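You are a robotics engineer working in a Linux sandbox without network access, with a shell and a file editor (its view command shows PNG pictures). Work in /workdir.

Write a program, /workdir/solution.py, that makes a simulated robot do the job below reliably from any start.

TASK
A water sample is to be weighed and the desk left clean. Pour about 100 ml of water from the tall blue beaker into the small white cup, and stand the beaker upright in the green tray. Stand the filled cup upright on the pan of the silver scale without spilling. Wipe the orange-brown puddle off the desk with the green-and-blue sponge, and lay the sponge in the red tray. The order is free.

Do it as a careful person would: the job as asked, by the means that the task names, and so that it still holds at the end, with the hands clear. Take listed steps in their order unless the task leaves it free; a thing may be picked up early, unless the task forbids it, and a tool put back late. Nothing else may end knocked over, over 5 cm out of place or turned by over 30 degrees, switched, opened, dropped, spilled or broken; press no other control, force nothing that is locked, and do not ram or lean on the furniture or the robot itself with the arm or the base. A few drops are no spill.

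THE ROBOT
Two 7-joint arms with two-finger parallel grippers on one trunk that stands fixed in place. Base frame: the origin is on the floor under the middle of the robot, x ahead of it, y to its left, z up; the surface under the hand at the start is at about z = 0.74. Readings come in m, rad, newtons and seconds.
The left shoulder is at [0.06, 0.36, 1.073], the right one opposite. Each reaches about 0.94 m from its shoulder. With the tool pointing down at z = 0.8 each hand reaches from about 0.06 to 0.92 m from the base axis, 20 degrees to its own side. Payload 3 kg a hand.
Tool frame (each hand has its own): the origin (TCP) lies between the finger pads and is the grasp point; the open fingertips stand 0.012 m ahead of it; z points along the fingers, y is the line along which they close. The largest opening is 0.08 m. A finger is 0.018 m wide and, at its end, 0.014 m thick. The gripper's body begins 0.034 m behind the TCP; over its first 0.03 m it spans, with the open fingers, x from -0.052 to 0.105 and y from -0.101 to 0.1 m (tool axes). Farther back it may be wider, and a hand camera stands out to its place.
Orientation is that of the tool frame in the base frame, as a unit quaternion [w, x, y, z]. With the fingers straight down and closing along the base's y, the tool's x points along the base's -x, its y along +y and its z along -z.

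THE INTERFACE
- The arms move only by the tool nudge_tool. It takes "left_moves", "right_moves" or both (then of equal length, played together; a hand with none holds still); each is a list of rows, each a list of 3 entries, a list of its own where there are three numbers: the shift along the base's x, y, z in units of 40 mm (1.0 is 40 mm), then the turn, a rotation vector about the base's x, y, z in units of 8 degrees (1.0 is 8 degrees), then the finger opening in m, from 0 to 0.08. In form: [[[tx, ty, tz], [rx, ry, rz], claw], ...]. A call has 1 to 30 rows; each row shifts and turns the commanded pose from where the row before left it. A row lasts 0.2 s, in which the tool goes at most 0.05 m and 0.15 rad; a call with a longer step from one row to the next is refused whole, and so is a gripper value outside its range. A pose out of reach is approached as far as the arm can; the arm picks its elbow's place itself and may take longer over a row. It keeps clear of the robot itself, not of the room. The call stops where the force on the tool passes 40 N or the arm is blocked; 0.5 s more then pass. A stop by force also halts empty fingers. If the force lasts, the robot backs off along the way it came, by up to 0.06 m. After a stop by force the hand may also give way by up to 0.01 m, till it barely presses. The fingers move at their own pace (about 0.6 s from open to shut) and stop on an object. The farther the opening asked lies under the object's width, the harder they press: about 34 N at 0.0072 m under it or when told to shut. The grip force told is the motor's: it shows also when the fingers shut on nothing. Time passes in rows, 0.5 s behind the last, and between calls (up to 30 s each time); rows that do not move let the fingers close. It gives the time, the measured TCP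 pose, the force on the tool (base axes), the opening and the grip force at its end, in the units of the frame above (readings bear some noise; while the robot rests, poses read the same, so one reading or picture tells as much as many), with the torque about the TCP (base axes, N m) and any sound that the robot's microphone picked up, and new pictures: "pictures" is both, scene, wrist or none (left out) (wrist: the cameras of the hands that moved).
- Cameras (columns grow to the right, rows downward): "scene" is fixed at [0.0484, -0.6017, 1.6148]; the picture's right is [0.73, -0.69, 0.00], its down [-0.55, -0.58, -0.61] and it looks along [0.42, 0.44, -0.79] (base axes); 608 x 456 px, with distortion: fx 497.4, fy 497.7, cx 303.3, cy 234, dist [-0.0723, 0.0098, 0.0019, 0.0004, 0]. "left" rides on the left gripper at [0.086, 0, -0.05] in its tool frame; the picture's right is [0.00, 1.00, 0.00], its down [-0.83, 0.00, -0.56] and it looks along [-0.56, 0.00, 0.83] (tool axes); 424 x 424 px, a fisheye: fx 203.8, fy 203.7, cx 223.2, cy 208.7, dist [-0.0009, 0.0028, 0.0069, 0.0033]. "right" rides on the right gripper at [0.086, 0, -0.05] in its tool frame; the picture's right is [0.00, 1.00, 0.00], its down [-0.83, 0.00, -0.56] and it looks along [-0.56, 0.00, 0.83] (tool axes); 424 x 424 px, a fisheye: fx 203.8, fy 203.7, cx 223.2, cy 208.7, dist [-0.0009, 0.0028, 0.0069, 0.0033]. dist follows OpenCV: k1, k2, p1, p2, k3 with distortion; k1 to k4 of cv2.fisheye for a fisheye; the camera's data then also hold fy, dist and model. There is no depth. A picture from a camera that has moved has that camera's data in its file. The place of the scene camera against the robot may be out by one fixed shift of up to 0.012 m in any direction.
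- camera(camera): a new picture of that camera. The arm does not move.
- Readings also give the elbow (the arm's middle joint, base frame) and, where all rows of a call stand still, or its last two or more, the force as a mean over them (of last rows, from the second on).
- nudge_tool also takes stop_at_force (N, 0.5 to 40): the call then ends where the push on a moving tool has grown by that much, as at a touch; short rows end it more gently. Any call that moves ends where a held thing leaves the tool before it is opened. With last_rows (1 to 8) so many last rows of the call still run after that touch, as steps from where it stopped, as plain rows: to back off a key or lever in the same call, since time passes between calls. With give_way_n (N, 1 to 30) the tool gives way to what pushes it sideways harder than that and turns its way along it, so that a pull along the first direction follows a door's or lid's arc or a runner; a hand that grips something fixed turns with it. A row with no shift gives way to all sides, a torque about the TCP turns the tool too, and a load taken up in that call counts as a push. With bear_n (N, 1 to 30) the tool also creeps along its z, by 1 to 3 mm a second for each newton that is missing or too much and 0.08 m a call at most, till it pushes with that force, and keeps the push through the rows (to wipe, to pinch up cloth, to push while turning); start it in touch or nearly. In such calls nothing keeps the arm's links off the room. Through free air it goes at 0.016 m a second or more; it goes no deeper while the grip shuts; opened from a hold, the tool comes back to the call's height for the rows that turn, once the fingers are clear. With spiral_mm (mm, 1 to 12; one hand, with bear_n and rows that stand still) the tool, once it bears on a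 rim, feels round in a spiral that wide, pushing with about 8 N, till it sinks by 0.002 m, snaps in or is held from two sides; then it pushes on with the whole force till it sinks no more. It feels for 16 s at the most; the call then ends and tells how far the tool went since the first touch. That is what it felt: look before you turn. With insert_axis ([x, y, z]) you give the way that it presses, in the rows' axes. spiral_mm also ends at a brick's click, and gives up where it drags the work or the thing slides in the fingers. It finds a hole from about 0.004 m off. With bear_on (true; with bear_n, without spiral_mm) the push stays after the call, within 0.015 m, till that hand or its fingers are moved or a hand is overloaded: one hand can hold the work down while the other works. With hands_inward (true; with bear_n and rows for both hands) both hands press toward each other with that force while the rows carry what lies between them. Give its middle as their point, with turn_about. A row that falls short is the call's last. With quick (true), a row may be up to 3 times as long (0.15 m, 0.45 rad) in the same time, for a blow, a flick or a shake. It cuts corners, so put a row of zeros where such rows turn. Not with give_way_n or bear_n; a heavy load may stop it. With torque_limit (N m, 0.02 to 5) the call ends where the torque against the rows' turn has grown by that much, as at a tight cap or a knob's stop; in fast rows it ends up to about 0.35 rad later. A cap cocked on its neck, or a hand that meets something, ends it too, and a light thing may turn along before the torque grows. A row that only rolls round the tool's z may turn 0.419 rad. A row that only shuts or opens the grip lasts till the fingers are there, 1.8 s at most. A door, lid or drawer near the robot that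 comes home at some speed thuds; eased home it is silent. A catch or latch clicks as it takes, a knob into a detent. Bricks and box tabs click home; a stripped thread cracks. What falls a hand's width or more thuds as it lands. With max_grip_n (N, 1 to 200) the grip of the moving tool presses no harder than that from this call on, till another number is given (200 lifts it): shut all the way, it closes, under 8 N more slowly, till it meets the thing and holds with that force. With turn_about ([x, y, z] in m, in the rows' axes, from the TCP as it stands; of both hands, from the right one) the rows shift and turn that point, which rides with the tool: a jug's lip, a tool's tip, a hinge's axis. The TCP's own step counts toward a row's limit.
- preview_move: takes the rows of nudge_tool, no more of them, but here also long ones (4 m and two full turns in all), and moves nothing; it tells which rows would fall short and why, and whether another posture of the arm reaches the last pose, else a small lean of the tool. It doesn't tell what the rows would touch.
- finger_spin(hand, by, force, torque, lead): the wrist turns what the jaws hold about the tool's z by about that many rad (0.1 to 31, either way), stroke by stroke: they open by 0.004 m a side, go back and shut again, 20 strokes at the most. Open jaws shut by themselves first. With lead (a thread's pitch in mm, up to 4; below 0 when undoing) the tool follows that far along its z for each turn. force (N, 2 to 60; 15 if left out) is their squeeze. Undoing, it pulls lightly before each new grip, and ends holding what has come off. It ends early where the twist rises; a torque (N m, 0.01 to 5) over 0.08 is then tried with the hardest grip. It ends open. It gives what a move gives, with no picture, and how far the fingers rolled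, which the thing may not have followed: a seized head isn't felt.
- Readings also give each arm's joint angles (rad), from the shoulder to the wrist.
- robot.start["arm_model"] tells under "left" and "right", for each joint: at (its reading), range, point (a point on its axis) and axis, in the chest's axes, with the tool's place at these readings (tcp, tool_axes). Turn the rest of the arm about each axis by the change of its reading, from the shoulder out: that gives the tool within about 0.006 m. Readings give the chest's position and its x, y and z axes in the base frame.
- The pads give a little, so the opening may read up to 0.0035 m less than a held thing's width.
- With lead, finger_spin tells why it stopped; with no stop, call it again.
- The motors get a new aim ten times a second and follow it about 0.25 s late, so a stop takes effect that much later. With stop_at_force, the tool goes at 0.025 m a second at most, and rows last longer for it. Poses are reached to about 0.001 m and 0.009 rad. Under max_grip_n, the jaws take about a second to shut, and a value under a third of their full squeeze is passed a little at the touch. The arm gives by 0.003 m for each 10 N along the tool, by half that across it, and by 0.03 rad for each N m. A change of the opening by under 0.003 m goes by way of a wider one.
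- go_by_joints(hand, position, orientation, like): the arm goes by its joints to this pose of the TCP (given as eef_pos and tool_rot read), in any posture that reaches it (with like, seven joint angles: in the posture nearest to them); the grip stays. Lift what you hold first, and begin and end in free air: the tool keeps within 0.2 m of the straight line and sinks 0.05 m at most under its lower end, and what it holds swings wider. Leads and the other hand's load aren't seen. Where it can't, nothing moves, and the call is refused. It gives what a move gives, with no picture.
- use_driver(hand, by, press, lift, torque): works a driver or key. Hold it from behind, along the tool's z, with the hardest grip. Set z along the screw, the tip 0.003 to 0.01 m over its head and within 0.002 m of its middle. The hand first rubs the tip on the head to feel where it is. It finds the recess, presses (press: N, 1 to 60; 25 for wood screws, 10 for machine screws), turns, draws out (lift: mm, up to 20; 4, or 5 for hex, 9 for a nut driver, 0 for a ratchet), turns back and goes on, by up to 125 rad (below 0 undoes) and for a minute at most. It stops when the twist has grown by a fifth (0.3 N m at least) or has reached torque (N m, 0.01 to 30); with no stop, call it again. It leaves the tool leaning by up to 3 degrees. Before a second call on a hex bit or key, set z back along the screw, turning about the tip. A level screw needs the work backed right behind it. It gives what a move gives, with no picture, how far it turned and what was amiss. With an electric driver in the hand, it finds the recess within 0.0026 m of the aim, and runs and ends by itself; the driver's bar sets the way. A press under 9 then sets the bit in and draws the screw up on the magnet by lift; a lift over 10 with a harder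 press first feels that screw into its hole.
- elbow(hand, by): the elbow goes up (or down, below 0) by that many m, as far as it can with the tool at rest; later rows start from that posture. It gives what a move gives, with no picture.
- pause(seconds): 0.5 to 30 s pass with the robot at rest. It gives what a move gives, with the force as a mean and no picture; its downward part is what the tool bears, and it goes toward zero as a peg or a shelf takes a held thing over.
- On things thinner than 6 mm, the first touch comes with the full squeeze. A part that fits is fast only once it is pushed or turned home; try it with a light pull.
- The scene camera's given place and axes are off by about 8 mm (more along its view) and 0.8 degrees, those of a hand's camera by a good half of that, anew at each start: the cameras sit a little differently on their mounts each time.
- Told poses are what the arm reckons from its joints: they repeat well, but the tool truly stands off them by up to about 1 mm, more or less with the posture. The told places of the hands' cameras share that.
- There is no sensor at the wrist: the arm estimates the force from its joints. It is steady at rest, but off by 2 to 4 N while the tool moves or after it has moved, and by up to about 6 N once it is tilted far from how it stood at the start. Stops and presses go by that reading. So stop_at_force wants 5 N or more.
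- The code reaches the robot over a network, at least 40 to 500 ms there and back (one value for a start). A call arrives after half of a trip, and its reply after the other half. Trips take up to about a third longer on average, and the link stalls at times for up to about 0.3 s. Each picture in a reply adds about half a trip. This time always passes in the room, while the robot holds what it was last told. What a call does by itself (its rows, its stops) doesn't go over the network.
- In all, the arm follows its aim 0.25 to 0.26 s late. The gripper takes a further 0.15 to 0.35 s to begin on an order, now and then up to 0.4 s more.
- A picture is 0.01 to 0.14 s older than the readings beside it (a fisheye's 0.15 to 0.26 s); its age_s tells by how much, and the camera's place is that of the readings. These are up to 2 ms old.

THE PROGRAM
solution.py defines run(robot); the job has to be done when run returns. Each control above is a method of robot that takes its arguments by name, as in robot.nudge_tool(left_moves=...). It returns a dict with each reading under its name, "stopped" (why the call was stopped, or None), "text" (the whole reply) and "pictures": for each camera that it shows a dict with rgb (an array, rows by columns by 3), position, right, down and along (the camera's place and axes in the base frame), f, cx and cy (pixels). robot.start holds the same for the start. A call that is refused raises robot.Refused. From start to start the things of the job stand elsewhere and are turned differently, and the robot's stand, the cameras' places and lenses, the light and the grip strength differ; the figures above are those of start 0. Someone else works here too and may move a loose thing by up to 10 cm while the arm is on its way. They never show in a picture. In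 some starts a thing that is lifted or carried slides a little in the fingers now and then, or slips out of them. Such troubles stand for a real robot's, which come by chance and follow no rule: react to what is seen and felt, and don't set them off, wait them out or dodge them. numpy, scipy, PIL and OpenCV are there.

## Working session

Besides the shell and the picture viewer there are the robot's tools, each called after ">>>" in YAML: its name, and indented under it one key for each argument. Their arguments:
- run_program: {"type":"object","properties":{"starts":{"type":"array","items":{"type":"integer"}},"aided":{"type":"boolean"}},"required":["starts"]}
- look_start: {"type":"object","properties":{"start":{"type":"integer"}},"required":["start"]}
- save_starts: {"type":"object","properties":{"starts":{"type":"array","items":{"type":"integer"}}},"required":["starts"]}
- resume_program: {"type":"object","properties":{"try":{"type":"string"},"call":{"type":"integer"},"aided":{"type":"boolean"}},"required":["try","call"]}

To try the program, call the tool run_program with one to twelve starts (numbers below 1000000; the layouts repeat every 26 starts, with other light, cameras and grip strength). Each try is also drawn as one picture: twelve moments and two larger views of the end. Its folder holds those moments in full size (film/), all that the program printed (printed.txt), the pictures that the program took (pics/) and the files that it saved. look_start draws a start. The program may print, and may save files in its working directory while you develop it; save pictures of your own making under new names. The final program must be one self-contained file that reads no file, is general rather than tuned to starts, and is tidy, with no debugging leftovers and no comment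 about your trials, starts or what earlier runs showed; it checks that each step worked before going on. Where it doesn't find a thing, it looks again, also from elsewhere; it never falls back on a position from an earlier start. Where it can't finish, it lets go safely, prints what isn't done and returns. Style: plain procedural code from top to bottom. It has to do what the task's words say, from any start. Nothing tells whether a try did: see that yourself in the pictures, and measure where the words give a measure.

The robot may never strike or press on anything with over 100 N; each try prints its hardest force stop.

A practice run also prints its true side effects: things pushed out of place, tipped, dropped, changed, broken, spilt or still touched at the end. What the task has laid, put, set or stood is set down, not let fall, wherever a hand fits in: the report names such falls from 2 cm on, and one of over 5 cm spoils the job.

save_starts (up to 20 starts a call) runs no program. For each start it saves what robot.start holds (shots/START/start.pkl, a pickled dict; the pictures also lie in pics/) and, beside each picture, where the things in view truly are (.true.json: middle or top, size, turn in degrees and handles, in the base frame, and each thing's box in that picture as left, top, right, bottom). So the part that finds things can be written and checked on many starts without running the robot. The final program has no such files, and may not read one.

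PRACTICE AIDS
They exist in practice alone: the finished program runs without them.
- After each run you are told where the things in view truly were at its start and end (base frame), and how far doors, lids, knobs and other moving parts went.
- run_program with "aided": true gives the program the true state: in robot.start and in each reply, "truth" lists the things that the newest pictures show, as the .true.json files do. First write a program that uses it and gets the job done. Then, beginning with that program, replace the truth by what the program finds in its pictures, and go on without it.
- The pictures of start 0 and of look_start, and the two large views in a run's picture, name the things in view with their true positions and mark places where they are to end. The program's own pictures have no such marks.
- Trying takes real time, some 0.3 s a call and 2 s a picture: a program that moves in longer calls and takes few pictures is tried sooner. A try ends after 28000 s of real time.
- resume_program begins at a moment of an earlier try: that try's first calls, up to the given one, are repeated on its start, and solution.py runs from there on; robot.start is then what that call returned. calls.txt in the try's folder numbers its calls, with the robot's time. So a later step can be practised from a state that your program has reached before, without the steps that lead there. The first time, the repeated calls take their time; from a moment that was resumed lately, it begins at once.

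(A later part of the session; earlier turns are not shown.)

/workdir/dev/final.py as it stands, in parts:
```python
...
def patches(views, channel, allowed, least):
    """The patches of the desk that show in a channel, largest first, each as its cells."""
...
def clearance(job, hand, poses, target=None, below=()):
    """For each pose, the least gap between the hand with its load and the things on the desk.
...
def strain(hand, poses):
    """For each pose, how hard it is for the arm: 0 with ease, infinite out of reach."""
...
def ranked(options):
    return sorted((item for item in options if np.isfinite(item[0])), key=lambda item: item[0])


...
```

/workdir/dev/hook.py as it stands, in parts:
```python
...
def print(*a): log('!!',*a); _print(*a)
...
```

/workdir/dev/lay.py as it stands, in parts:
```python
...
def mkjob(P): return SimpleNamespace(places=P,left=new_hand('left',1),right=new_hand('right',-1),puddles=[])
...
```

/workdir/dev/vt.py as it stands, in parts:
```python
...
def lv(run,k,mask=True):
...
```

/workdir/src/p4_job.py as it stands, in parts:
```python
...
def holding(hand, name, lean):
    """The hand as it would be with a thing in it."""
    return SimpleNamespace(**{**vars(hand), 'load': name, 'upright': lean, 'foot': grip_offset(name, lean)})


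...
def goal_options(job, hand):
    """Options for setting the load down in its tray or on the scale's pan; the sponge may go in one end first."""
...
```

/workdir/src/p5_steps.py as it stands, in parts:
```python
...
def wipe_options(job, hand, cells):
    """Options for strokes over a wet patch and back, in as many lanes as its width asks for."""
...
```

```bash
cd /workdir; cat src/p3_motion.py
```

```text
# ---------------------------------------------------------------- planning

def clearance(job, hand, poses, target=None, below=()):
    """For each pose, the least gap between the hand with its load and the things on the desk.

    The target is left out; the things named in below may be touched by fingers and load.
    """
    axes = rotation_of(poses)
    half = (0.066 if hand.load else OPEN) / 2
    tips = [(0, side * (half + out), z, 0.01) for side in (1, -1) for out, z in ((0.006, 0.002), (0.02, -0.022))]
    balls = np.vstack([BODY, tips, *[np.c_[solid[::2], np.zeros(len(solid[::2]))] for solid in load_solids(hand)]])
    centres = poses[:, None, :3] + balls[:, :3] @ axes.transpose(0, 2, 1)
    gaps = (centres[:, :len(BODY), 2] - BODY[:, 3]).min(1) - DESK
    for name, place in job.places.items():
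        if name in (target, hand.load):
            continue
        count = len(BODY) if name in below else len(balls)
        x, y = own_axes(centres[:, :count], place)
        z = centres[:, :count, 2] - place[3]
        for part in SHAPES[name]:
            aside = beside(part, x, y)
            over = np.maximum(part[1][0][0] - z, z - part[1][-1][0])
            gap = np.hypot(np.maximum(aside, 0), np.maximum(over, 0)) + np.minimum(np.maximum(aside, over), 0)
            gaps = np.minimum(gaps, (gap - balls[:count, 3]).min(1) - 0.006 * (name == 'monitor'))
    return gaps


def twist_of(hand, poses):
    """How far the last joint is turned from the middle of its range, roughly."""
    heading = np.arctan2(poses[..., 1] - hand.shoulder[1], poses[..., 0] - hand.shoulder[0])
    return poses[..., 3] - heading + hand.sign * 45 * DEG


def strain(hand, poses):
    """For each pose, how hard it is for the arm: 0 with ease, infinite out of reach."""
    along = rotation_of(poses)[:, :, 2]
    flange = poses[:, :3] - WRIST_BACK * along
    home = hand.shoulder - flange
    home -= along * (home * along).sum(1)[:, None]
    wrist = flange + WRIST_ASIDE * home / np.linalg.norm(home, axis=1)[:, None]
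    reach = np.linalg.norm(wrist - hand.shoulder, axis=1)
    twist = np.abs(twist_of(hand, poses))
    excess = np.array([(reach - 0.64) / 0.035, (0.325 - reach) / 0.05, (twist - 115 * DEG) / (20 * DEG),
                       (0.3 - flange[:, 0]) / 0.05])
    return np.where(excess.max(0) < 2, (np.maximum(excess, 0) ** 2).sum(0), np.inf)


def cost_of(job, hand, poses, least_gap=0.004, **contact):
    """For each pose, its strain plus a price for being close to things; infinite if too close."""
    gaps = clearance(job, hand, poses, **contact)
    return strain(hand, poses) + np.where(gaps > least_gap, (np.maximum(0.035 - gaps, 0) / 0.012) ** 2, np.inf)


def yaws_at(hand, point, step=15):
    """Yaws at even steps (degrees) over the range of the last joint."""
    return np.arange(-150, 151, step) * DEG - twist_of(hand, np.array([*point[:2], 0, 0, 0]))


def option(job, hand, keys, extra=0, **contact):
    """A way to do something, as (cost, key poses); the hand travels to the first of them."""
    keys = np.array(keys)
    turning = 0.3 * abs(keys[0, 3] - hand.yaw)
    return cost_of(job, hand, keys, **contact).max() + extra + turning, keys


def ranked(options):
    return sorted((item for item in options if np.isfinite(item[0])), key=lambda item: item[0])


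def routes(job, hand, goal):
    """The best few ways to a pose, each as the key poses after the present one."""
    start = pose_of(job, hand)
    least_gap = min(0.004, clearance(job, hand, start[None])[0] - 0.002)
    ends = np.nan_to_num(cost_of(job, hand, np.array([start, goal]), least_gap), posinf=9)

    def priced(keys):
        poses = between([start, *keys], 0.02, 0.15)
        costs = cost_of(job, hand, poses, least_gap)
        return len(poses) + costs.sum() + 5 * max(costs.max() - ends.max(), 0), keys, costs.max()

    ways = [priced([goal])]
    if ways[0][2] > ends.max() + 0.5:
        dice = np.random.default_rng(0)
        for _ in range(160):
            spot = (start + goal) / 2 + dice.normal(0, 0.04 + 0.1 * dice.random(), 5) * [1, 1, 0, 0, 0]
            spot[2] = max(start[2], goal[2]) + dice.choice([0, 0, 0, 0.03, 0.11])
            shares = np.sort(np.clip(dice.uniform(-0.5, 1.5, 2), 0, 1))
            ways.append(priced([np.r_[spot[:3], start[3:] + share * (goal - start)[3:]] for share in shares] + [goal]))
    return [way[1] for way in ranked(ways)[:3]]


# ---------------------------------------------------------------- moving

def frame_of(job, hand):
    """The measured position and axes of a tool."""
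    w, x, y, z = job.reply[hand.side + '_tool_rot']
    return np.array(job.reply[hand.side + '_eef_pos']), Rotation.from_quat([x, y, z, w]).as_matrix()


def pose_of(job, hand):
    position, axes = frame_of(job, hand)
    yaw = np.arctan2(-axes[0, 1], axes[1, 1])
    yaw += 2 * np.pi * np.round((hand.yaw - yaw) / (2 * np.pi))
    return np.array([*position, yaw, np.arctan2(-axes[2, 0], -axes[2, 2])])


def rows_through(job, hand, poses):
    """The rows that lead from the measured pose through the poses."""
    position, axes = frame_of(job, hand)
    shifts = np.diff([position, *poses[:, :3]], axis=0) / 0.04
    frames = Rotation.from_matrix([axes, *rotation_of(poses)])
    turns = (frames[1:] * frames[:-1].inv()).as_rotvec() / (8 * DEG)
    return [[shift.tolist(), turn.tolist(), hand.opening] for shift, turn in zip(shifts, turns)]


def nudge(job, hand, rows, **settings):
    """Play rows; make sure that the load is still held, and tell why the call stopped, if it did."""
    job.reply = job.robot.nudge_tool(**{hand.side + '_moves': rows}, **settings)
    hand.yaw += sum(row[1][2] for row in rows) * 8 * DEG * (not job.reply['stopped'])
    hand.yaw = pose_of(job, hand)[3]
    if hand.load and not holds(job, hand, hand.load):
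        raise Trouble(f'the {hand.load} slipped out of the {hand.side} hand')
    return job.reply['stopped']


def holds(job, hand, name):
    least, most = HELD_WIDTH[name]
    return least < job.reply[hand.side + '_gripper_width'] < most and 'left the tool' not in str(job.reply['stopped'])


def stay(job, hand, count=1, **settings):
    return nudge(job, hand, [[[0, 0, 0], [0, 0, 0], hand.opening]] * count, **settings)


def play(job, hand, poses, tolerance=0.007, **settings):
    """Move through closely spaced poses, all the way."""
    for first in range(0, len(poses), 30):
        chunk = poses[first:first + 30]
        stopped = nudge(job, hand, rows_through(job, hand, chunk), **settings)
        miss = np.abs(pose_of(job, hand) - chunk[-1])
        if stopped or np.linalg.norm(miss[:3]) > tolerance or np.linalg.norm(miss[3:]) > 0.03:
            raise Trouble(f'the {hand.side} hand did not arrive: {stopped or "it fell short"}')


def move(job, hand, *keys, step=None, **settings):
    """Move in straight lines, more gently with a load."""
    usual, turn = (0.018, 0.08) if hand.load in ('beaker', 'cup') else (0.036, 0.11)
    play(job, hand, between([pose_of(job, hand), *keys], step or usual, turn), **settings)


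def reachable(job, hand, keys):
    rows = rows_through(job, hand, between([pose_of(job, hand), *keys], 9, 1.0))
    return 'would fall short' not in job.robot.preview_move(**{hand.side + '_moves': rows[:30]})['text']


def travel(job, hand, options, purpose):
    """Go to the first pose of the cheapest option that the arm can follow; return its poses."""
    for _, keys in ranked(options)[:12]:
        for way in routes(job, hand, keys[0]):
            if reachable(job, hand, [*way, *keys[1:]]):
                move(job, hand, *way)
                return keys
    raise Trouble(f'the {hand.side} hand has no clear way to {purpose}')


def set_fingers(job, hand, opening, **settings):
    hand.opening = opening
    stay(job, hand, 3, **settings)


def rise(job, hand):
    """Draw an empty hand straight up over all loose things, and let it open wide."""
    pose = pose_of(job, hand)
    if not hand.load and pose[2] < TRAVEL_HEIGHT - 0.002:
        move(job, hand, pose + UP * (TRAVEL_HEIGHT + 0.01 - pose[2]), step=0.02)
    if not hand.load:
        hand.opening = OPEN


def park(job, hand):
    """Take an empty hand up and out of the way."""
    rise(job, hand)
    travel(job, hand, [(0, np.array([[0.37, hand.sign * 0.48, DESK + 0.38, 0, 0]]))], 'its resting place')
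```

```bash
cd /workdir; cat src/p4_job.py
```

```text
# ---------------------------------------------------------------- looking

def load_solids(hand):
    """The hull of what a hand holds, in tool axes."""
    if not hand.load:
        return []
    return [(part_points(SHAPES[hand.load][0]) + hand.foot) @ rotation_of([0, 0, 0, 0, hand.upright])]


def snapshot(job, hand):
    stay(job, hand, pictures='wrist')
    return job.reply['pictures'][hand.side], *frame_of(job, hand)


def seat_beaker(hand, position, axes):
    """Note how the beaker sits in the fingers, in which it may have slid."""
    def fit(foot, widths):
        solid, = load_solids(SimpleNamespace(load='beaker', foot=foot, upright=hand.upright))
        return contrast(hand.own_view, position + solid @ axes.T, 'blue', widths)[0]

    foot = max(hand.foot - np.outer(np.arange(0, 0.025, 0.004), UP[:3]), key=lambda foot: fit(foot, (3, 8)))
    foot = climb(lambda foot: fit(foot, (3, 8)), foot, 0.003)
    foot = climb(lambda foot: fit(foot, (1, 2)), foot, 0.001)
    if fit(foot, (3, 8)) > fit(hand.foot, (3, 8)) - 0.02 and np.linalg.norm(foot - hand.foot) < 0.03:
        hand.foot = foot


def look(job, hand):
    """A view of the desk past the hand and its load."""
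    picture, position, axes = snapshot(job, hand)
    opening = job.reply[hand.side + '_gripper_width']
    if hand.load == 'beaker':
        hand.own_view = develop(picture['rgb'], hand.lens, position, axes, opening, [])
        seat_beaker(hand, position, axes)
    return develop(picture['rgb'], hand.lens, position, axes, opening, load_solids(hand))


def survey(job):
    """Look over the whole desk with both hands, and note where everything is."""
    views = []
    for hand in (job.left, job.right):
        shots = []
        for x, y, z, lean in SURVEY[hand.side]:
            travel(job, hand, [(0, np.array([[x, y, DESK + z, 0, lean * DEG]]))], 'look over the desk')
            shots.append(snapshot(job, hand))
        park(job, hand)
        if hand.lens is None:
            hand.lens = calibrate(told_lens(*shots[0]), [picture['rgb'] for picture, _, _ in shots])
        views += [develop(picture['rgb'], hand.lens, position, axes, OPEN, []) for picture, position, axes in shots]
    for name in LOOKS:
        place = locate(views, name, job.places)
        if place is not None:
            job.places[name] = place
    if job.spill is None:
        job.puddles = patches(views, 'orange', True, 30)[:1]
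        job.spill = job.puddles[0].mean(0) if job.puddles else None
    else:
        job.puddles = patches(views, 'orange', cells_near(job.spill, 0.12), 4)


def need(job, *names):
    for name in names:
        if name not in job.places:
            raise Trouble(f'the {name} has not been found')


def observe(job, hand, target):
    """Take a picture, find the target in it and note other things that have moved; None if it is not seen."""
    views = [look(job, hand)]
    for name, known in job.places.items():
        if name not in (target, hand.load, 'monitor'):
            score, share = match(views, name, known, (3, 5))[0]
            if share > 0.6 and score < 0.3 * share:
                place = locate(views, name, job.places, 0.14)
                if place is not None and match(views, name, place)[0, 1] > 0.6:
                    job.places[name] = place
    place = locate(views, target, job.places, 0.14)
    if place is None:
        return None
    job.places[target] = place
    return views[0]


def viewpoints(job, hand, spot, distance, avoid=None):
    """Options for aiming a hand's camera, past its load, at a spot on the desk, if need be from a new side."""
    aim = hand.lens['axes'][2] - 0.45 * bool(hand.load) * hand.lens['axes'][1]
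    lowest = DESK + CARRY_LIFT - hand.foot[2] if hand.load else TRAVEL_HEIGHT
    options = []
    for lean in [hand.upright] if hand.load else [-15 * DEG, 5 * DEG]:
        for yaw in yaws_at(hand, spot):
            to_spot = rotation_of([0, 0, 0, yaw, lean]) @ (hand.lens['eye'] + distance * aim / np.linalg.norm(aim))
            x, y, z = [*spot[:2], DESK] - to_spot
            same = avoid is not None and abs(yaw - avoid) < 40 * DEG
            options.append(option(job, hand, [[x, y, max(z, lowest), yaw, lean]], 3 * same))
    return options


def search(job, hand, name):
    """Look for a thing from other places until it is seen; return that view."""
    rise(job, hand)
    for distance in (0.17, 0.3) if hand.load else (0.28, 0.36):
        travel(job, hand, viewpoints(job, hand, job.places[name], distance, hand.yaw), f'look for the {name}')
        view = observe(job, hand, name)
        if view:
            return view
    raise Trouble(f'the {name} is not to be seen')


def arrive(job, hand, name, make_options, tolerance):
    """Travel to a thing, and follow it until a picture shows it where it was expected."""
    for _ in range(6):
        expected = job.places[name]
        keys = travel(job, hand, make_options(), f'the {name}')
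        view = observe(job, hand, name)
        if view is None:
            search(job, hand, name)
        elif np.linalg.norm((job.places[name] - expected)[:2]) < tolerance:
            return keys + [*(job.places[name] - expected)[:2], 0, 0, 0], view
    raise Trouble(f'the {name} does not stay in one place')


# ---------------------------------------------------------------- picking up and setting down

def grip_offset(name, lean):
    """From the grasp point to the foot of an upright thing, at yaw 0: as deep as the gripper's body allows."""
    if name == 'sponge':
        return np.array([0, 0, -0.022])
    radius = SHAPES[name][0][1][-1][1]
    ahead = 0.0035 * np.sin(lean)
    depth = min(0.023, (0.0314 - (radius - abs(ahead)) * abs(np.sin(lean))) / np.cos(lean))
    return np.array([ahead, 0, depth - height_of(name)])


def holding(hand, name, lean):
    """The hand as it would be with a thing in it."""
    return SimpleNamespace(**{**vars(hand), 'load': name, 'upright': lean, 'foot': grip_offset(name, lean)})


def standing_pose(hand, point, yaw):
    """The pose at which the load stands upright with its foot at a point."""
    return np.array([*(point - about_z(yaw) @ hand.foot), yaw, hand.upright])


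def goal_options(job, hand):
    """Options for setting the load down in its tray or on the scale's pan; the sponge may go in one end first."""
    support = GOALS[hand.load]
    spots = {'scale': [0], 'green tray': [0, -0.04, 0.04], 'red tray': [0, -0.015, 0.015, -0.032, 0.032]}[support]
    footprint, slants = load_solids(hand)[0][:32], [0]
    if hand.load == 'sponge':
        footprint = np.vstack([footprint, [(x, y, 0) for x in (-0.009, 0.009) for y in (-0.048, 0.048)]])
        slants = np.array([0, -8, 8, -16, 16]) * DEG
    options = []
    for x in spots:
        point = placed([x + PAN_AHEAD * (support == 'scale'), 0, FLOORS[support]], job.places[support])
        for yaw in yaws_at(hand, point):
            pose = standing_pose(hand, point, yaw)
            feet = pose[:3] + footprint @ rotation_of(pose).T
            room = -beside(SHAPES[support][0], *own_axes(feet, job.places[support])).max()
            for slant in slants if room > 0.012 else []:
                keys = [pose + [0, 0, lift + 0.045 * abs(slant), 0, slant]
                        for lift in (CARRY_LIFT - FLOORS[support], 0)]
                options.append(option(job, hand, keys, 50 * max(0.04 - room, 0) + 25 * abs(slant), below=[support]))
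    return options


def grasp_options(job, hand, name):
    """Options for a grasp (look, hover, grasp) from which the thing can also be taken to its goal."""
    place = job.places[name]
    point = place[[0, 1, 3]]
    if name == 'sponge':
        turns = [(place[2] + half * np.pi + skew, 6 * abs(skew)) for half in range(-3, 4) for skew in (0, -0.35, 0.35)]
    else:
        turns = [(yaw, 0) for yaw in yaws_at(hand, point)]
    options = []
    for lean in np.array(GRASP_LEANS[name]) * DEG:
        loaded = holding(hand, name, lean)
        later = min([40] + [cost for cost, _ in goal_options(job, loaded)]) if GOALS[name] in job.places else 0
        for yaw, price in turns:
            grasp = standing_pose(loaded, point, yaw)
            hover = grasp + UP * (0.028 + height_of(name) + loaded.foot[2])
            keys = [hover + UP * max(TRAVEL_HEIGHT - hover[2], 0), hover, grasp]
            options.append(option(job, hand, keys, later + price + 3 * abs(lean),
                                  target=name, below=[support_at(job.places, point)]))
    return options


def pick_up(job, hand, name):
    """Grasp a thing and lift it a little."""
    for _ in range(3):
        rise(job, hand)
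        (_, hover, grasp), view = arrive(job, hand, name, lambda: grasp_options(job, hand, name), 0.012)
        expected = job.places[name]
        move(job, hand, hover)
        view = observe(job, hand, name)
        shift = np.array([*(job.places[name] - expected)[:2], 0, 0, 0])
        if view and np.linalg.norm(shift) < 0.008:
            break
    else:
        raise Trouble(f'the {name} could not be placed between the fingers')
    move(job, hand, hover + shift - UP * 0.01)
    move(job, hand, grasp + shift, step=0.005, stop_at_force=9)
    set_fingers(job, hand, 0.0, max_grip_n=GRIP_FORCE[name])
    if not holds(job, hand, name):
        raise Trouble(f'the fingers missed the {name}')
    hand.load, hand.upright, hand.foot = name, grasp[4], grip_offset(name, grasp[4])
    lift = DESK + CARRY_LIFT - job.places[name][3]
    move(job, hand, pose_of(job, hand) + UP * lift, step=0.008)


def touch_down(job, hand, pose):
    """Lower the load until it touches, at about the height of a pose."""
    move(job, hand, pose + UP * max(pose_of(job, hand)[2] - pose[2], 0.012))
    for force in (5, 7, 9):
        rows = rows_through(job, hand, between([pose_of(job, hand), pose - UP * 0.012], 0.003, 0.05))
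        nudge(job, hand, rows[:30], stop_at_force=force)
        if pose_of(job, hand)[2] < pose[2] + 0.003:
            return


def set_down(job, hand, pose):
    touch_down(job, hand, pose)
    let_go(job, hand)
    rise(job, hand)


def let_go(job, hand):
    """Open the fingers, only a little if they have lost their load, and note the load as standing below them."""
    name, hand.load = hand.load, None
    if name:
        pose = pose_of(job, hand)
        foot = pose[:3] + about_z(pose[3]) @ hand.foot
        job.places[name] = np.array([foot[0], foot[1], pose[3], floor_at(job.places, foot)])
    width = job.reply[hand.side + '_gripper_width']
    set_fingers(job, hand, width + 0.012 if width < 0.012 else max(RELEASE.get(name, OPEN), min(width, OPEN)))


def at_goal(job, name):
    """Whether a thing was last seen well inside its tray or on the pan."""
    if name not in job.places or GOALS[name] not in job.places or name in (job.left.load, job.right.load):
        return False
    x, y = own_axes(job.places[name], job.places[GOALS[name]])
    if name == 'cup':
        return max(abs(x - PAN_AHEAD), abs(y)) < 0.04
    return abs(x) < 0.075 and abs(y) < 0.04


def put_away(job, hand):
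    """Stand the load at its goal, and check that it is there; return the view that shows it."""
    name = hand.load
    keys, _ = arrive(job, hand, GOALS[name], lambda: goal_options(job, hand), 0.006)
    set_down(job, hand, keys[-1])
    view = observe(job, hand, name) or search(job, hand, name)
    if not at_goal(job, name):
        raise Trouble(f'the {name} is not well placed on the {GOALS[name]}')
    return view
```

```bash
cd /workdir; cat src/p5_steps.py
```

```text
def free_spots(job, name):
    """Points of the bare desk with room around them for a thing."""
    spots = np.mgrid[0.36:0.66:0.04, -0.42:0.42:0.04].reshape(2, -1).T
    room = [beside(part, *own_axes(spots, place))
            for other, place in job.places.items() if other != name for part in SHAPES[other]]
    room += [np.linalg.norm(spots - cell, axis=1) for cells in job.puddles for cell in cells[::5]]
    return [np.array([*spot, DESK]) for spot in spots[np.min(room, 0) > 0.07]]


def put_on_desk(job, hand, spots):
    """Stand the load on the bare desk, at a near one of the spots."""
    here = pose_of(job, hand)
    options = []
    for spot in sorted(spots, key=lambda spot: np.linalg.norm(spot[:2] - here[:2]))[:12]:
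        for yaw in yaws_at(hand, spot)[::2]:
            pose = standing_pose(hand, spot, yaw)
            options.append(option(job, hand, [pose + UP * CARRY_LIFT, pose],
                                  10 * np.linalg.norm(spot[:2] - here[:2])))
    set_down(job, hand, travel(job, hand, options, 'a free spot')[-1])


# ---------------------------------------------------------------- pouring

def pour_poses(hand, cup, yaw, tilts):
    """Poses that tip the beaker toward the camera's side by tilts (degrees), its lip over the cup."""
    lip = hand.foot + [-SHAPES['beaker'][0][1][-1][1], 0, height_of('beaker')]
    poses = []
    for tilt in tilts:
        short, over = [np.interp(tilt, LIP_PATH[:, 0], LIP_PATH[:, i]) for i in (1, 2)]
        aim = [cup[0], cup[1], cup[-1] + height_of('cup')] + about_z(yaw) @ [short, 0, over]
        position = aim - rotation_of([0, 0, 0, yaw, tilt * DEG]) @ DOWN @ lip
        poses.append([*position, yaw, hand.upright + tilt * DEG])
    return np.array(poses)


def pour_options(job, hand, cup):
    options = []
    for yaw in yaws_at(hand, cup, 5):
        keys = pour_poses(hand, cup, yaw, [0, 20, 40, 60, 75, MOST_TILT - 2])
        sideways = np.cos(twist_of(hand, keys[0]) - hand.sign * 45 * DEG) ** 2
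        options.append(option(job, hand, keys, 2 * sideways, target='cup'))
    return options


def ease_of_pouring(job, cup):
    loaded = holding(job.right, 'beaker', GRASP_LEANS['beaker'][0] * DEG)
    return min(cost for cost, _ in pour_options(job, loaded, cup))


def make_room_to_pour(job):
    """Move the cup with the left hand if the right one cannot well pour into it where it stands."""
    if ease_of_pouring(job, job.places['cup']) < 6 and not job.cup_missed:
        return
    pick_up(job, job.left, 'cup')
    spots = sorted(free_spots(job, 'cup'), key=lambda spot: np.linalg.norm(spot[:2] - [0.5, -0.03]))
    put_on_desk(job, job.left, [spot for spot in spots[:20] if ease_of_pouring(job, spot) < 5][:4])
    if not observe(job, job.left, 'cup'):
        search(job, job.left, 'cup')
    park(job, job.left)


def beaker_ml(job, hand):
    """The water in the upright beaker, by the newest picture of the hand that holds it."""
    pose = pose_of(job, hand)
    return water_ml(hand.own_view, 'beaker', pose[:3] + about_z(pose[3]) @ hand.foot)


def poured_ml(job, hand, view, default):
    """The sample, by the level in the cup or by what the beaker has lost, whichever tells of more."""
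    in_cup, left = water_ml(view, 'cup', job.places['cup'][[0, 1, 3]]), beaker_ml(job, hand)
    lost = None if left is None else min(job.full_ml, FULL_ML) - left
    return max((ml for ml in (in_cup, lost) if ml is not None), default=default)


def bring_to_cup(job, hand):
    """Bring the upright beaker next to the cup; return the yaw for pouring and a view of the cup."""
    job.cup_missed = True
    keys, view = arrive(job, hand, 'cup', lambda: pour_options(job, hand, job.places['cup']), 0.012)
    job.cup_missed = False
    return keys[0, 3], view


def tip(job, hand, yaw, tilt):
    """Tip the beaker that far and back, in one go so that it does not dribble; tell whether it was done."""
    expected = job.places['cup']
    move(job, hand, *pour_poses(hand, expected, yaw, [0, 20, 30, 36]))
    if not observe(job, hand, 'cup') or np.linalg.norm((job.places['cup'] - expected)[:2]) > 0.008:
        move(job, hand, *pour_poses(hand, expected, yaw, [30, 20, 0]))
        return False
    tilts = [*np.arange(tilt, 37, -3)[::-1], *np.arange(tilt - 7.5, 34, -7.5), 30]
    job.tipped, job.drip = True, expected[:2] + about_z(yaw)[:2, 0] * 0.08
    play(job, hand, pour_poses(hand, job.places['cup'], yaw, tilts))
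    move(job, hand, *pour_poses(hand, job.places['cup'], yaw, [20, 0]))
    return True


def pour_sample(job):
    """Pour, measure, and top up if the sample is short."""
    hand = job.right
    need(job, 'beaker', 'cup')
    make_room_to_pour(job)
    pick_up(job, hand, 'beaker')
    look(job, hand)
    job.full_ml = job.full_ml or beaker_ml(job, hand) or FULL_ML
    tilt = POUR_TILT - max(job.full_ml - 1.05 * FULL_ML, 0) / ML_PER_DEGREE
    went_all_the_way = False
    for _ in range(5):
        yaw, view = bring_to_cup(job, hand)
        sample_ml = poured_ml(job, hand, view, SAMPLE_ML * went_all_the_way) if job.tipped else 0
        if sample_ml > 0.86 * SAMPLE_ML:
            job.poured = True
            return
        if went_all_the_way:
            tilt = min(tilt + (SAMPLE_ML - sample_ml) / ML_PER_DEGREE - 2, MOST_TILT)
        went_all_the_way = tip(job, hand, yaw, tilt)
    raise Trouble('the cup has not got its sample')


# ---------------------------------------------------------------- wiping

def wipe_options(job, hand, cells):
    """Options for strokes over a wet patch and back, in as many lanes as its width asks for."""
    options = []
    for yaw in yaws_at(hand, cells.mean(0)):
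        across, along = own_axes(cells, (0, 0, yaw))
        lanes = int(np.ceil((np.ptp(across) + CELL) / 0.075))
        middles = across.min() + np.ptp(across) * (np.arange(lanes) + 0.5) / lanes
        for overshoot in (0.04, 0.015, -0.01):
            first = min(along.min() - overshoot, along.mean() - 0.015)
            last = max(along.max() + overshoot, along.mean() + 0.015)
            strokes = [standing_pose(hand, about_z(yaw) @ [middle, last if index % 2 else first, DESK], yaw)
                       for index, middle in enumerate(np.repeat(middles, 3))]
            over_edge = max(0.31 - min(pose[0] for pose in strokes), 0)
            on_the_way = cost_of(job, hand, between(strokes, 0.03, 1)).max()
            options.append(option(job, hand, [strokes[0] + UP * CARRY_LIFT, *strokes],
                                  on_the_way + 100 * (0.04 - overshoot + over_edge)))
    return options


def wipe(job, hand, cells):
    _, first, *strokes = travel(job, hand, wipe_options(job, hand, cells), 'the wet place')
    touch_down(job, hand, first)
    for end in strokes:
        move(job, hand, end + UP * (pose_of(job, hand) - end), step=0.012, tolerance=0.025, bear_n=6)
    move(job, hand, strokes[-1] + UP * CARRY_LIFT, step=0.012)


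def wet_patches(job, hand, spot, channel, distance):
    """Look at the desk around a spot for what is left of the puddle, or for drops of water."""
    rise(job, hand)
    travel(job, hand, viewpoints(job, hand, spot, distance), 'look at the desk')
    view = look(job, hand)
    return patches([view], channel, cells_near(spot, 0.12) & bare_desk(view, job.places), 4)


def wipe_desk(job):
    """Wipe up the puddle, and any drops from pouring with it."""
    hand = job.left
    need(job, 'sponge')
    if job.spill is None:
        raise Trouble('the puddle has not been found')
    drops = [] if job.drip is None else wet_patches(job, hand, job.drip, 'drops', 0.25)[:3]
    job.puddles = wet_patches(job, hand, job.spill, 'orange', 0.25) or job.puddles
    pick_up(job, hand, 'sponge')
    for _ in range(4):
        for cells in job.puddles:
            wipe(job, hand, cells)
        job.puddles = wet_patches(job, hand, job.spill, 'orange', 0.12)
        if not job.puddles:
            break
    else:
        raise Trouble('some of the puddle is still there')
    for cells in drops:
        if ranked(wipe_options(job, hand, cells)):
            wipe(job, hand, cells)
    job.drip = None


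# ---------------------------------------------------------------- the job

def stow(job, hand, name):
    need(job, name, GOALS[name])
    if not hand.load:
        pick_up(job, hand, name)
    view = put_away(job, hand)
    if name == 'cup':
        job.weighed_ml = water_ml(view, 'cup', job.places['cup'][[0, 1, 3]])
    park(job, hand)


def steps_of(job):
    """Each step by its words: whether it is done, the action that does it and that action's arguments."""
    return {
        'pour the sample': (job.poured, pour_sample),
        'stand the beaker in the green tray': (at_goal(job, 'beaker'), stow, job.right, 'beaker'),
        'stand the cup on the scale': (at_goal(job, 'cup'), stow, job.left, 'cup'),
        'wipe up the puddle': (job.spill is not None and not job.puddles, wipe_desk),
        'lay the sponge in the red tray': (at_goal(job, 'sponge'), stow, job.left, 'sponge'),
    }


def stand_down(job, hand):
    """Turn the load upright and stand it on the desk."""
    pose = pose_of(job, hand)
    move(job, hand, [*pose[:2], pose[2] + 0.005 + 0.06 * abs(pose[4] - hand.upright), pose[3], hand.upright])
    put_on_desk(job, hand, free_spots(job, hand.load))


def clear_hands(job):
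    """Stand down whatever is still held, and take both hands out of the way."""
    for hand in (job.left, job.right):
        if hand.load and holds(job, hand, hand.load):
            attempt(job, f'stand the {hand.load} down', stand_down, hand)
        attempt(job, f'open the {hand.side} hand', let_go, hand)
        attempt(job, f'take the {hand.side} hand away', park, hand)


def draw_back(job, hand):
    """Bring a hand from where it starts to its resting place, by way of the desk's near edge."""
    pose = pose_of(job, hand)
    move(job, hand, [min(pose[0], 0.4), *pose[1:]])
    park(job, hand)


def attempt(job, words, action, *arguments):
    """Do something and tell whether it worked; if not, say why."""
    try:
        action(job, *arguments)
        return True
    except (Trouble, job.robot.Refused) as trouble:
        print(f'Trying to {words}: {trouble}')
        return False


def new_hand(side, sign):
    return SimpleNamespace(side=side, sign=sign, shoulder=np.array([0.06, sign * 0.36, 1.073]),
                           opening=OPEN, yaw=0.0, lens=None, load=None, upright=0.0, foot=None, own_view=None)


def run(robot):
    job = SimpleNamespace(robot=robot, reply=robot.start, left=new_hand('left', 1), right=new_hand('right', -1),
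                          places={}, puddles=[], spill=None, drip=None,
                          full_ml=None, cup_missed=False, tipped=False, poured=False, weighed_ml=None)
    for hand in (job.left, job.right):
        attempt(job, f'draw the {hand.side} hand back', draw_back, hand)
    tries = dict.fromkeys(steps_of(job), 4)
    for _ in range(12):
        if not attempt(job, 'look over the desk', survey):
            clear_hands(job)
        if all(done or not tries[words] for words, (done, *_) in steps_of(job).items()):
            break
        for words in tries:
            done, *action = steps_of(job)[words]
            if not done and tries[words]:
                tries[words] -= 1
                if not attempt(job, words, *action):
                    break
        clear_hands(job)
    undone = [words for words, (done, *_) in steps_of(job).items() if not done]
    if job.poured and job.weighed_ml is not None and job.weighed_ml < 0.7 * SAMPLE_ML:
        undone.append(f'keep the sample in the cup (about {job.weighed_ml:.0f} ml are left)')
    print('Not done: ' + '; '.join(undone) if undone else 'Done.')
```

```bash
cd /workdir; cat dev/hook.py; cat dev/ed.py; cat dev/vt.py; cat dev/sv.py; cat dev/lay.py; cat dev/scales.py
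```

```text
# ---- development hooks
import pickle, traceback, time
_N={'blue beaker':'beaker','small white cup':'cup','green pass tray':'green tray','red rework tray':'red tray','kitchen scale':'scale','sponge':'sponge','small monitor':'monitor'}
_n=[0]; _job=[None]; _last=[None,0]
def log(*a):
    with open('log.txt','a') as f: _print(*a,file=f)
_print=print
def print(*a): log('!!',*a); _print(*a)
def _where(): return '>'.join(f.name for f in traceback.extract_stack()[:-2] if f.name not in('<lambda>','run','_snap','look','_obs','_w','attempt','play','nudge') and 'solution' in f.filename)
_snapshot=snapshot
def _snap(job,hand):
    _job[0]=job; out=_snapshot(job,hand); _n[0]+=1
    d=dict(pic=out[0],position=out[1],axes=out[2],side=hand.side,width=job.reply[hand.side+'_gripper_width'],load=hand.load,upright=hand.upright,foot=hand.foot,lens=hand.lens,truth=job.reply.get('truth'),where=_where(),places=dict(job.places),t=job.reply['t'],pose=pose_of(job,hand))
    pickle.dump(d,open(f'v{_n[0]:03d}.pkl','wb')); return out
snapshot=_snap
_observe=observe
def _obs(job,hand,target):
    old=dict(job.places); v=_observe(job,hand,target); T={_N.get(t['name']):t for t in job.reply.get('truth') or []}
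    e=np.round((job.places[target][:2]-T[target]['centre'][:2])*1000,1) if target in T else ''
    log(f"  t{job.reply['t']:.0f} v{_n[0]} {_where()} {target}",'SEEN' if v else 'NOT SEEN','err',e,'pose',np.round(pose_of(job,hand)/[1,1,1,DEG,DEG],3).tolist(),'moved',{k:np.round((job.places[k]-old[k])[:2]*1000).tolist() for k in old if np.linalg.norm((job.places[k]-old[k])[:2])>.006})
    return v
observe=_obs
_nudge=nudge
def nudge(job,hand,rows,**k):
    try: return _nudge(job,hand,rows,**k)
    finally:
        r=job.reply; h=hand.side
        t=[t for t in r.get('truth') or [] if _N.get(t['name'])==hand.load] if hand.load else []
        if t:
            p,a=frame_of(job,hand); o=(np.array(t[0]['centre'])-p)@a*1000
            if _last[0]!=hand.load or np.linalg.norm(o-_last[1])>(8 if hand.load=='sponge' else 4):
                log(f"  t{r['t']:.0f} {'HOLD' if _last[0]!=hand.load else 'SLID'} {hand.load} {_where()}",np.round(o,1),'tilt',t[0].get('tilt'),'top',round((t[0].get('top_z',0)-t[0]['centre'][2])*1000),'lean',round((pose_of(job,hand)[4]-hand.upright)/DEG),'w',r[h+'_gripper_width']); _last[:]=hand.load,o
        elif not hand.load: _last[0]=None
        if r['stopped'] or 'bear_n' in k or r.get('heard'): log(f"  t{r['t']:.0f} {_where()} {k} stop={str(r['stopped'])[:30]} z={r[h+'_eef_pos'][2]} F={r[h+'_force']} w={r[h+'_gripper_width']} {r.get('heard') or ''}")
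_reachable=reachable
def reachable(job,hand,keys):
    ok=_reachable(job,hand,keys)
    if not ok: log('  unreachable',_where(),np.round(np.array(keys)[[0,-1]]/[1,1,1,DEG,DEG],2).tolist())
    return ok
_survey=survey
def survey(job):
    old=dict(job.places); s=_survey(job); log(f"  t{job.reply['t']:.0f} survey missing",[k for k in LOOKS if job.places.get(k) is old.get(k)],{k:np.round(v[:2],3).tolist() for k,v in job.places.items()},'puddle',[len(c) for c in job.puddles],job.spill); return s
_wet=wet_patches
def wet_patches(job,hand,spot,ch,dist):
    p=_wet(job,hand,spot,ch,dist); log(f"  t{job.reply['t']:.0f} v{_n[0]} wet {ch}",[(len(c),np.round(c.mean(0),3).tolist()) for c in p]); return p
_sb=seat_beaker
def seat_beaker(hand,position,axes):
    _sb(hand,position,axes); t=[t for t in _job[0].reply.get('truth') or [] if t['name']=='blue beaker']
    mid=(hand.foot+[0,0,.06])@rotation_of([0,0,0,0,hand.upright])
    log(f"    inhand v{_n[0]}",np.round(hand.foot*1000,1),'err',t and np.round((position+axes@mid-t[0]['centre'])*1000,1))
_wm=water_ml
def water_ml(view,name,foot):
    ml=_wm(view,name,foot); log(f'    ML v{_n[0]}',name,ml and round(ml)); return ml
_tip=tip
def tip(job,hand,yaw,tilt):
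    log('    TIP',round(yaw/DEG),round(tilt,1)); return _tip(job,hand,yaw,tilt)
def sub(f,*pairs):
    f='/workdir/src/'+f; s=open(f).read()
    for a,b in zip(pairs[::2],pairs[1::2]):
        assert s.count(a)==1,(s.count(a),a); s=s.replace(a,b)
    open(f,'w').write(s)
def fn(f,name,new):
    """replace a whole top-level function"""
    import re
    f='/workdir/src/'+f; s=open(f).read(); a=s.index('def '+name+'('); m=re.search(r'\n\n\n(?=\S)|\n\n\n\Z|\Z',s[a:]); b=a+m.start()
    s=s[:a]+new.strip('\n')+s[b:] if new else s[:a]+s[b+3:]
    open(f,'w').write(s if s.endswith('\n') else s+'\n')
import os,glob,pickle,time,sys; os.chdir('/workdir'); sys.path.insert(0,'dev')
exec(open('src/p1_head.py').read()+open('src/p2_vision.py').read())
from mont import mont
AX=np.array([[0,1,0],[-.8265,0,-.563],[-.563,0,.8265]]); AX/=np.linalg.norm(AX,axis=1)[:,None]; AT=np.array([.0862,0,-.0497])
NAMES={'blue beaker':'beaker','small white cup':'cup','green pass tray':'green tray','red rework tray':'red tray','kitchen scale':'scale','sponge':'sponge','small monitor':'monitor'}
def tool(c):
    R=np.array([c['right'],c['down'],c['along']]).T@AX; return np.array(c['position'])-R@AT,R
def places(truth):
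    T={}
    for t in truth:
        n=NAMES.get(t['name'])
        if not n: continue
        yaw=np.radians(t.get('yaw',0))
        if n=='sponge': k=np.array(t['corners']); d=k[1]-k[0]; d=d if np.hypot(*d[:2])>.075 else k[2]-k[1]; yaw=np.arctan2(d[1],d[0])
        if n=='scale': yaw+=np.pi/2
        if n=='monitor': yaw-=np.pi/2
        T[n]=np.array([*t['centre'][:2],yaw,t['foot_top_z'][0] if 'foot_top_z' in t else t['top_z']-.032])
    return T
def survey(d):
    views=[];T={};info=[]
    for h in ('left','right'):
        R=[pickle.load(open(f,'rb')) for f in sorted(glob.glob(f'{d}/snap*_{h}.pkl'))][:3]; C=[r['pictures'][h] for r in R]
        for r in R: T.update(places(r['truth']))
        l0=told_lens(C[0],*tool(C[0])); lens=calibrate(l0,[c['rgb'] for c in C]); info.append(np.round((lens['eye']-l0['eye'])@AX.T*1000,1))
        views+=[dict(develop(c['rgb'],lens,*tool(c),0.08,[]),raw=c['rgb'],lens=lens) for c in C]
    return views,T,info
def draw(v,curves,sc=1.5,gamma=.8):
    im=cv2.resize((255*(v['raw'][:,:,::-1]/255)**gamma*(0.5+.5*v['free'][...,None])).astype(np.uint8),None,fx=sc,fy=sc,interpolation=cv2.INTER_CUBIC)
    for cu in curves:
        for q in (pixels(v,cu)+.5)*sc-.5: cv2.circle(im,(int(round(q[0])),int(round(q[1]))),1,(0,0,255),-1)
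    return im
def err(n,p,t):
    if p is None or t is None: return None
    a=(p[2]-t[2]+np.pi/2)%np.pi-np.pi/2 if n not in('cup','beaker') else 0
    return np.round([*(p[:2]-t[:2])*1000,a/DEG],1)
exec(open('src/p3_motion.py').read()+open('src/p4_job.py').read()+open('src/p5_steps.py').read())
def lv(run,k,mask=True):
    d=pickle.load(open(f'runs/{run}/v{k:03d}.pkl','rb')); lens=d['lens']
    if lens is None:
        for j in range(k,k+9):
            e=pickle.load(open(f'runs/{run}/v{j:03d}.pkl','rb'))
            if e['side']==d['side'] and e['lens'] is not None: lens=e['lens']; break
        else: lens=told_lens(d['pic'],d['position'],d['axes'])
    h=SimpleNamespace(load=d['load'],upright=d['upright'],foot=d['foot'],lens=lens)
    v=dict(develop(d['pic']['rgb'],lens,d['position'],d['axes'],d['width'],load_solids(h) if mask else []),raw=d['pic']['rgb']); d['hand']=h; d['T']=places(d['truth'] or [])
    return v,d
def allv(run): return [int(f[-7:-4]) for f in sorted(glob.glob(f'runs/{run}/v*.pkl'))]
from vt import *
# usage: sv.py scale cols run:k,k,k ...
ims=[];lab=[]
for a in sys.argv[3:]:
    run,ks=a.split(':'); run=os.path.basename([r for r in sorted(glob.glob(f'runs/*_start{run}')) if glob.glob(r+'/v*.pkl')][-1]) if run.isdigit() else run
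    for k in ks.split(','):
        v,d=lv(run,int(k)); ims.append(draw(v,[],float(sys.argv[1]))); lab.append(f"{run.split('start')[1]}:{k}")
mont(ims,int(sys.argv[2]),'dev/v.png',lab); print('ok')
from vt import *
import json
def layout(s):
    T={}
    for g in sorted(glob.glob(f'/workdir/shots/{s}/*.true.json')+glob.glob(f'/workdir/shots/{s}/pics/*.true.json')):
        j=json.load(open(g)); j=j if isinstance(j,list) else j.get('things',j)
        T.update(places(j))
    for k in T: T[k][3]=DESK
    return T
def mkjob(P): return SimpleNamespace(places=P,left=new_hand('left',1),right=new_hand('right',-1),puddles=[])
if __name__=='__main__':
  for s in range(26):
    P=layout(s); job=mkjob(P); miss=set(LOOKS)-set(P); t=time.time()
    if 'monitor' not in P: print(s,'missing',miss); continue
    best=lambda o:(lambda r:(round(r[0][0],1),*np.round(r[0][1][-1,3:]/DEG).astype(int).tolist()) if r else None)(ranked(o))
    print(s,miss or '','ease',round(ease_of_pouring(job,P['cup']),1),*[(n[0],best(grasp_options(job,h,n))) for n,h in(('beaker',job.right),('cup',job.left),('sponge',job.left)) if n in P],round(time.time()-t,1))
# usage: scales.py run-prefix...  -> dev/v.png with the scale's display after the cup was set down
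from vt import *
ims=[];lab=[]
for pre in sys.argv[1:]:
  for run in sorted(os.path.basename(r) for r in glob.glob(f'runs/{pre}*')):
    ks=[k for k in allv(run) if (lambda d:'put_away' in d['where'] and 'arrive' not in d['where'] and d['side']=='left' and not d['load'] and 'cup' in d['places'] and d['places']['cup'][3]>.75 and np.linalg.norm(d['pose'][:2]-d['places']['cup'][:2])<.05)(pickle.load(open(f'runs/{run}/v{k:03d}.pkl','rb')))]
    if not ks: continue
    v,d=lv(run,ks[-1]); sc=d['places']['scale']
    g=np.mgrid[-0.062:-0.108:-0.0004,0.045:-0.045:-0.0004].transpose(1,2,0)
    pts=placed(np.dstack([g,np.full(g.shape[:2],.018)]).reshape(-1,3),sc).reshape(*g.shape[:2],3)
    im=sample(dict(v,raw=v['raw'].astype(np.float32)),pts,'raw')[0]; im=np.clip(im/np.percentile(im,90)*230,0,255).astype(np.uint8)[:,:,::-1]
    ims.append(np.ascontiguousarray(im)); lab.append(run.split('start')[1])
mont(ims,6,'dev/v.png',lab); print('ok')
```

```bash
cd /workdir; ls runs | tail -30; cat runs/025_start70/log.txt | cut -c1-260 | tail -40
```

```text
021_start59
021_start60
021_start61
021_start62
021_start63
021_start64
022_start53
023_start54
024_start53
025_start65
025_start66
025_start67
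025_start68
025_start69
025_start70
025_start71
025_start72
025_start73
025_start74
025_start75
025_start76
026_start72
027_start72
028_start72
029_start72
030_start72
031_start72
032_start72
033_start72
034_start72
  t151 v20 wet orange [(377, [0.404, -0.042])]
  t158 v21 wipe_desk>pick_up>arrive sponge SEEN err [-0.4  1.7] pose [0.352, 0.236, 0.9, -96.693, -24.031] moved {}
  t161 v22 wipe_desk>pick_up sponge SEEN err [1.1 1.4] pose [0.354, 0.24, 0.801, -96.693, -24.031] moved {}
  t171 HOLD sponge wipe_desk>pick_up>move [-4.  -0.3  5.9] tilt None top 18 lean 0 w 0.0248
!! Trying to wipe up the puddle: the left hand has no clear way to the wet place
  t180 clear_hands>stand_down>put_on_desk>set_down>touch_down {'stop_at_force': 5} stop=stopped in row 18 (left hand): z=0.7623 F=[1.9, 1.6, 2.1] w=0.0248 
  t223 survey missing [] {'monitor': [0.786, -0.404], 'green tray': [0.348, -0.217], 'red tray': [0.776, -0.06], 'scale': [0.674, 0.171], 'beaker': [0.348, -0.215], 'cup': [0.694, 0.174], 'sponge': [0.358, 0.219]} puddle [375] [ 0.40273333 -0.03901111]
  t233 v29 wet drops []
  t237 v30 wet orange [(375, [0.403, -0.043])]
  t243 v31 wipe_desk>pick_up>arrive sponge SEEN err [-1.1  1. ] pose [0.357, 0.22, 0.9, -69.474, -24.252] moved {}
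  t246 v32 wipe_desk>pick_up sponge SEEN err [0.4 1.5] pose [0.359, 0.221, 0.8, -69.348, -23.985] moved {}
  t258 HOLD sponge wipe_desk>pick_up>move [-5.6 -0.2  9.1] tilt None top 20 lean 0 w 0.0241
!! Trying to wipe up the puddle: the left hand has no clear way to the wet place
  t266 clear_hands>stand_down>put_on_desk>set_down>touch_down {'stop_at_force': 5} stop=stopped in row 18 (left hand): z=0.7645 F=[2.7, 1.6, 3.0] w=0.0241 
  t309 survey missing [] {'monitor': [0.787, -0.404], 'green tray': [0.349, -0.217], 'red tray': [0.777, -0.06], 'scale': [0.674, 0.17], 'beaker': [0.348, -0.215], 'cup': [0.695, 0.171], 'sponge': [0.358, 0.219]} puddle [373] [ 0.40273333 -0.03901111]
  t317 v39 wet drops []
  t320 v40 wet orange [(379, [0.403, -0.041])]
  t325 v41 wipe_desk>pick_up>arrive sponge SEEN err [-1.6  0.6] pose [0.358, 0.219, 0.9, -69.822, -23.983] moved {}
  t328 v42 wipe_desk>pick_up sponge SEEN err [0.  1.2] pose [0.358, 0.221, 0.8, -69.822, -23.983] moved {}
  t339 HOLD sponge wipe_desk>pick_up>move [-6.4  0.4  8.7] tilt None top 20 lean 0 w 0.0241
!! Trying to wipe up the puddle: the left hand has no clear way to the wet place
  t347 clear_hands>stand_down>put_on_desk>set_down>touch_down {'stop_at_force': 5} stop=stopped in row 17 (left hand): z=0.7645 F=[1.4, 0.9, 3.8] w=0.0245 
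  t392 survey missing [] {'monitor': [0.786, -0.404], 'green tray': [0.348, -0.217], 'red tray': [0.777, -0.06], 'scale': [0.674, 0.171], 'beaker': [0.348, -0.215], 'cup': [0.694, 0.171], 'sponge': [0.359, 0.217]} puddle [374] [ 0.40273333 -0.03901111]
  t401 v49 wet drops []
  t404 v50 wet orange [(382, [0.403, -0.041])]
  t410 v51 wipe_desk>pick_up>arrive sponge SEEN err [-1.7  0.6] pose [0.358, 0.217, 0.899, -70.156, -23.984] moved {}
  t413 v52 wipe_desk>pick_up sponge SEEN err [-0.   1.1] pose [0.36, 0.218, 0.8, -70.232, -24.136] moved {}
  t424 HOLD sponge wipe_desk>pick_up>move [-5.4  0.4  9.1] tilt None top 20 lean 0 w 0.0241
!! Trying to wipe up the puddle: the left hand has no clear way to the wet place
  t432 clear_hands>stand_down>put_on_desk>set_down>touch_down {'stop_at_force': 5} stop=stopped in row 17 (left hand): z=0.7652 F=[2.9, 0.0, 2.2] w=0.0245 
  t434 clear_hands>stand_down>put_on_desk>set_down>touch_down {'stop_at_force': 7} stop=stopped in row 4 (left hand):  z=0.7623 F=[1.6, 0.2, 5.0] w=0.0245 
  t478 survey missing [] {'monitor': [0.786, -0.404], 'green tray': [0.349, -0.217], 'red tray': [0.777, -0.06], 'scale': [0.675, 0.17], 'beaker': [0.348, -0.215], 'cup': [0.694, 0.171], 'sponge': [0.36, 0.217]} puddle [375] [ 0.40273333 -0.03901111]
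  t487 v59 stow>pick_up>arrive sponge SEEN err [-2.  2.] pose [0.36, 0.217, 0.9, -70.398, -23.82] moved {}
  t490 v60 stow>pick_up sponge SEEN err [-0.1  1.9] pose [0.36, 0.22, 0.8, -70.447, -24.335] moved {}
  t501 HOLD sponge stow>pick_up>move [-4.5  0.4  8.2] tilt None top 19 lean 0 w 0.0245
  t508 v61 stow>put_away>arrive red tray SEEN err [0.1 0.9] pose [0.777, -0.028, 0.808, -193.465, -23.802] moved {}
  t513 stow>put_away>set_down>touch_down {'stop_at_force': 5} stop=stopped in row 17 (left hand): z=0.7667 F=[-0.3, -0.3, 2.1] w=0.0245 
  t519 v62 stow>put_away sponge SEEN err [ 1.8 -0.1] pose [0.778, -0.027, 0.91, -193.433, -24.091] moved {}
  t566 survey missing [] {'monitor': [0.785, -0.404], 'green tray': [0.348, -0.217], 'red tray': [0.777, -0.06], 'scale': [0.674, 0.17], 'beaker': [0.348, -0.215], 'cup': [0.693, 0.17], 'sponge': [0.775, -0.026]} puddle [376] [ 0.40273333 -0.03901111]
!! Not done: wipe up the puddle
```

```bash
cd /workdir; cat > /tmp/d70.py <<'E'
from lay import *
v,d=lv('025_start70',22)
P=d['places']; job=mkjob(P)
v20,_=lv('025_start70',20)
cells=patches([v20],'orange',True,30)[0]
print(P, cells.min(0), cells.max(0))
for lean in GRASP_LEANS['sponge']:
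    h=holding(job.left,'sponge',lean*DEG); h.yaw=-1.6
    o=wipe_options(job,h,cells); r=ranked(o)
    print(lean,len(o),len(r),[(round(c,1),round(k[0,3]/DEG)) for c,k in r[:6]])
    g=ranked(goal_options(job,h)); print('   goal',[(round(c,1),round(k[0,3]/DEG)) for c,k in g[:3]])
h=holding(job.left,'sponge',-24*DEG)
for c,k in wipe_options(job,h,cells)[2::3]:
    print(round(k[0,3]/DEG), np.round(clearance(job,h,k).min(),3), np.round(strain(h,k).max(),1))
E
PYTHONPATH=dev python /tmp/d70.py; python dev/sv.py 1.5 2 70:20,22 2>&1 | tail -1
```

```text
okTraceback (most recent call last):
  File "/tmp/d70.py", line 1, in <module>
    from lay import *
  File "/workdir/dev/lay.py", line 1, in <module>
    from vt import *
  File "/workdir/dev/vt.py", line 2, in <module>
    exec(open('src/p1_head.py').read()+open('src/p2_vision.py').read())
    ~~~~^^^^^^^^^^^^^^^^^^^^^^^^^^^^^^^^^^^^^^^^^^^^^^^^^^^^^^^^^^^^^^^
  File "<string>", line 9, in <module>
ModuleNotFoundError: No module named 'cv2'
```

```bash
cd /workdir; echo $PYTHONPATH; PYTHONPATH=dev:$PYTHONPATH python /tmp/d70.py
```

```text
{'monitor': array([ 0.78610476, -0.40405645,  0.0012287 ,  0.74      ]), 'green tray': array([ 0.3489895 , -0.2157449 , -1.48428886,  0.74      ]), 'red tray': array([ 0.7768668 , -0.0600919 , -1.56477693,  0.74      ]), 'scale': array([0.67713362, 0.16996396, 0.00128714, 0.74      ]), 'beaker': array([ 0.34888718, -0.21556476,  1.50503251,  0.744     ]), 'cup': array([ 0.69367557,  0.17137165, -0.03000166,  0.758     ]), 'sponge': array([ 0.35458003,  0.23972141, -1.6890303 ,  0.74      ])} [ 0.368 -0.092] [0.444 0.004]
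0 63 0 []
   goal [(np.float64(9.4), -43), (np.float64(9.7), -28), (np.float64(11.0), -208)]
10 63 0 []
   goal [(np.float64(6.5), -28), (np.float64(7.0), -58), (np.float64(7.2), -43)]
-12 63 0 []
   goal [(np.float64(6.1), -208), (np.float64(8.0), -208), (np.float64(8.3), -223)]
18 63 0 []
   goal [(np.float64(6.5), -13), (np.float64(7.0), -73), (np.float64(7.3), -28)]
-24 63 0 []
   goal [(np.float64(4.9), -193), (np.float64(6.0), -208), (np.float64(6.4), -209)]
-32 63 0 []
   goal [(np.float64(6.8), -193), (np.float64(6.9), -178), (np.float64(7.1), -194)]
-244 0.0 4.0
-229 -0.008 1.5
-214 -0.015 0.3
-199 -0.015 0.0
-184 -0.015 0.0
-169 -0.015 0.0
-154 -0.003 0.1
-139 0.0 0.0
-124 0.002 0.0
-109 0.0 0.0
-94 0.0 0.0
-79 0.0 0.0
-64 0.0 0.0
-49 -0.018 0.0
-34 -0.015 0.0
-19 -0.015 0.0
-4 -0.015 0.0
11 -0.015 0.0
26 -0.005 0.2
41 0.0 1.4
56 0.002 3.9
```

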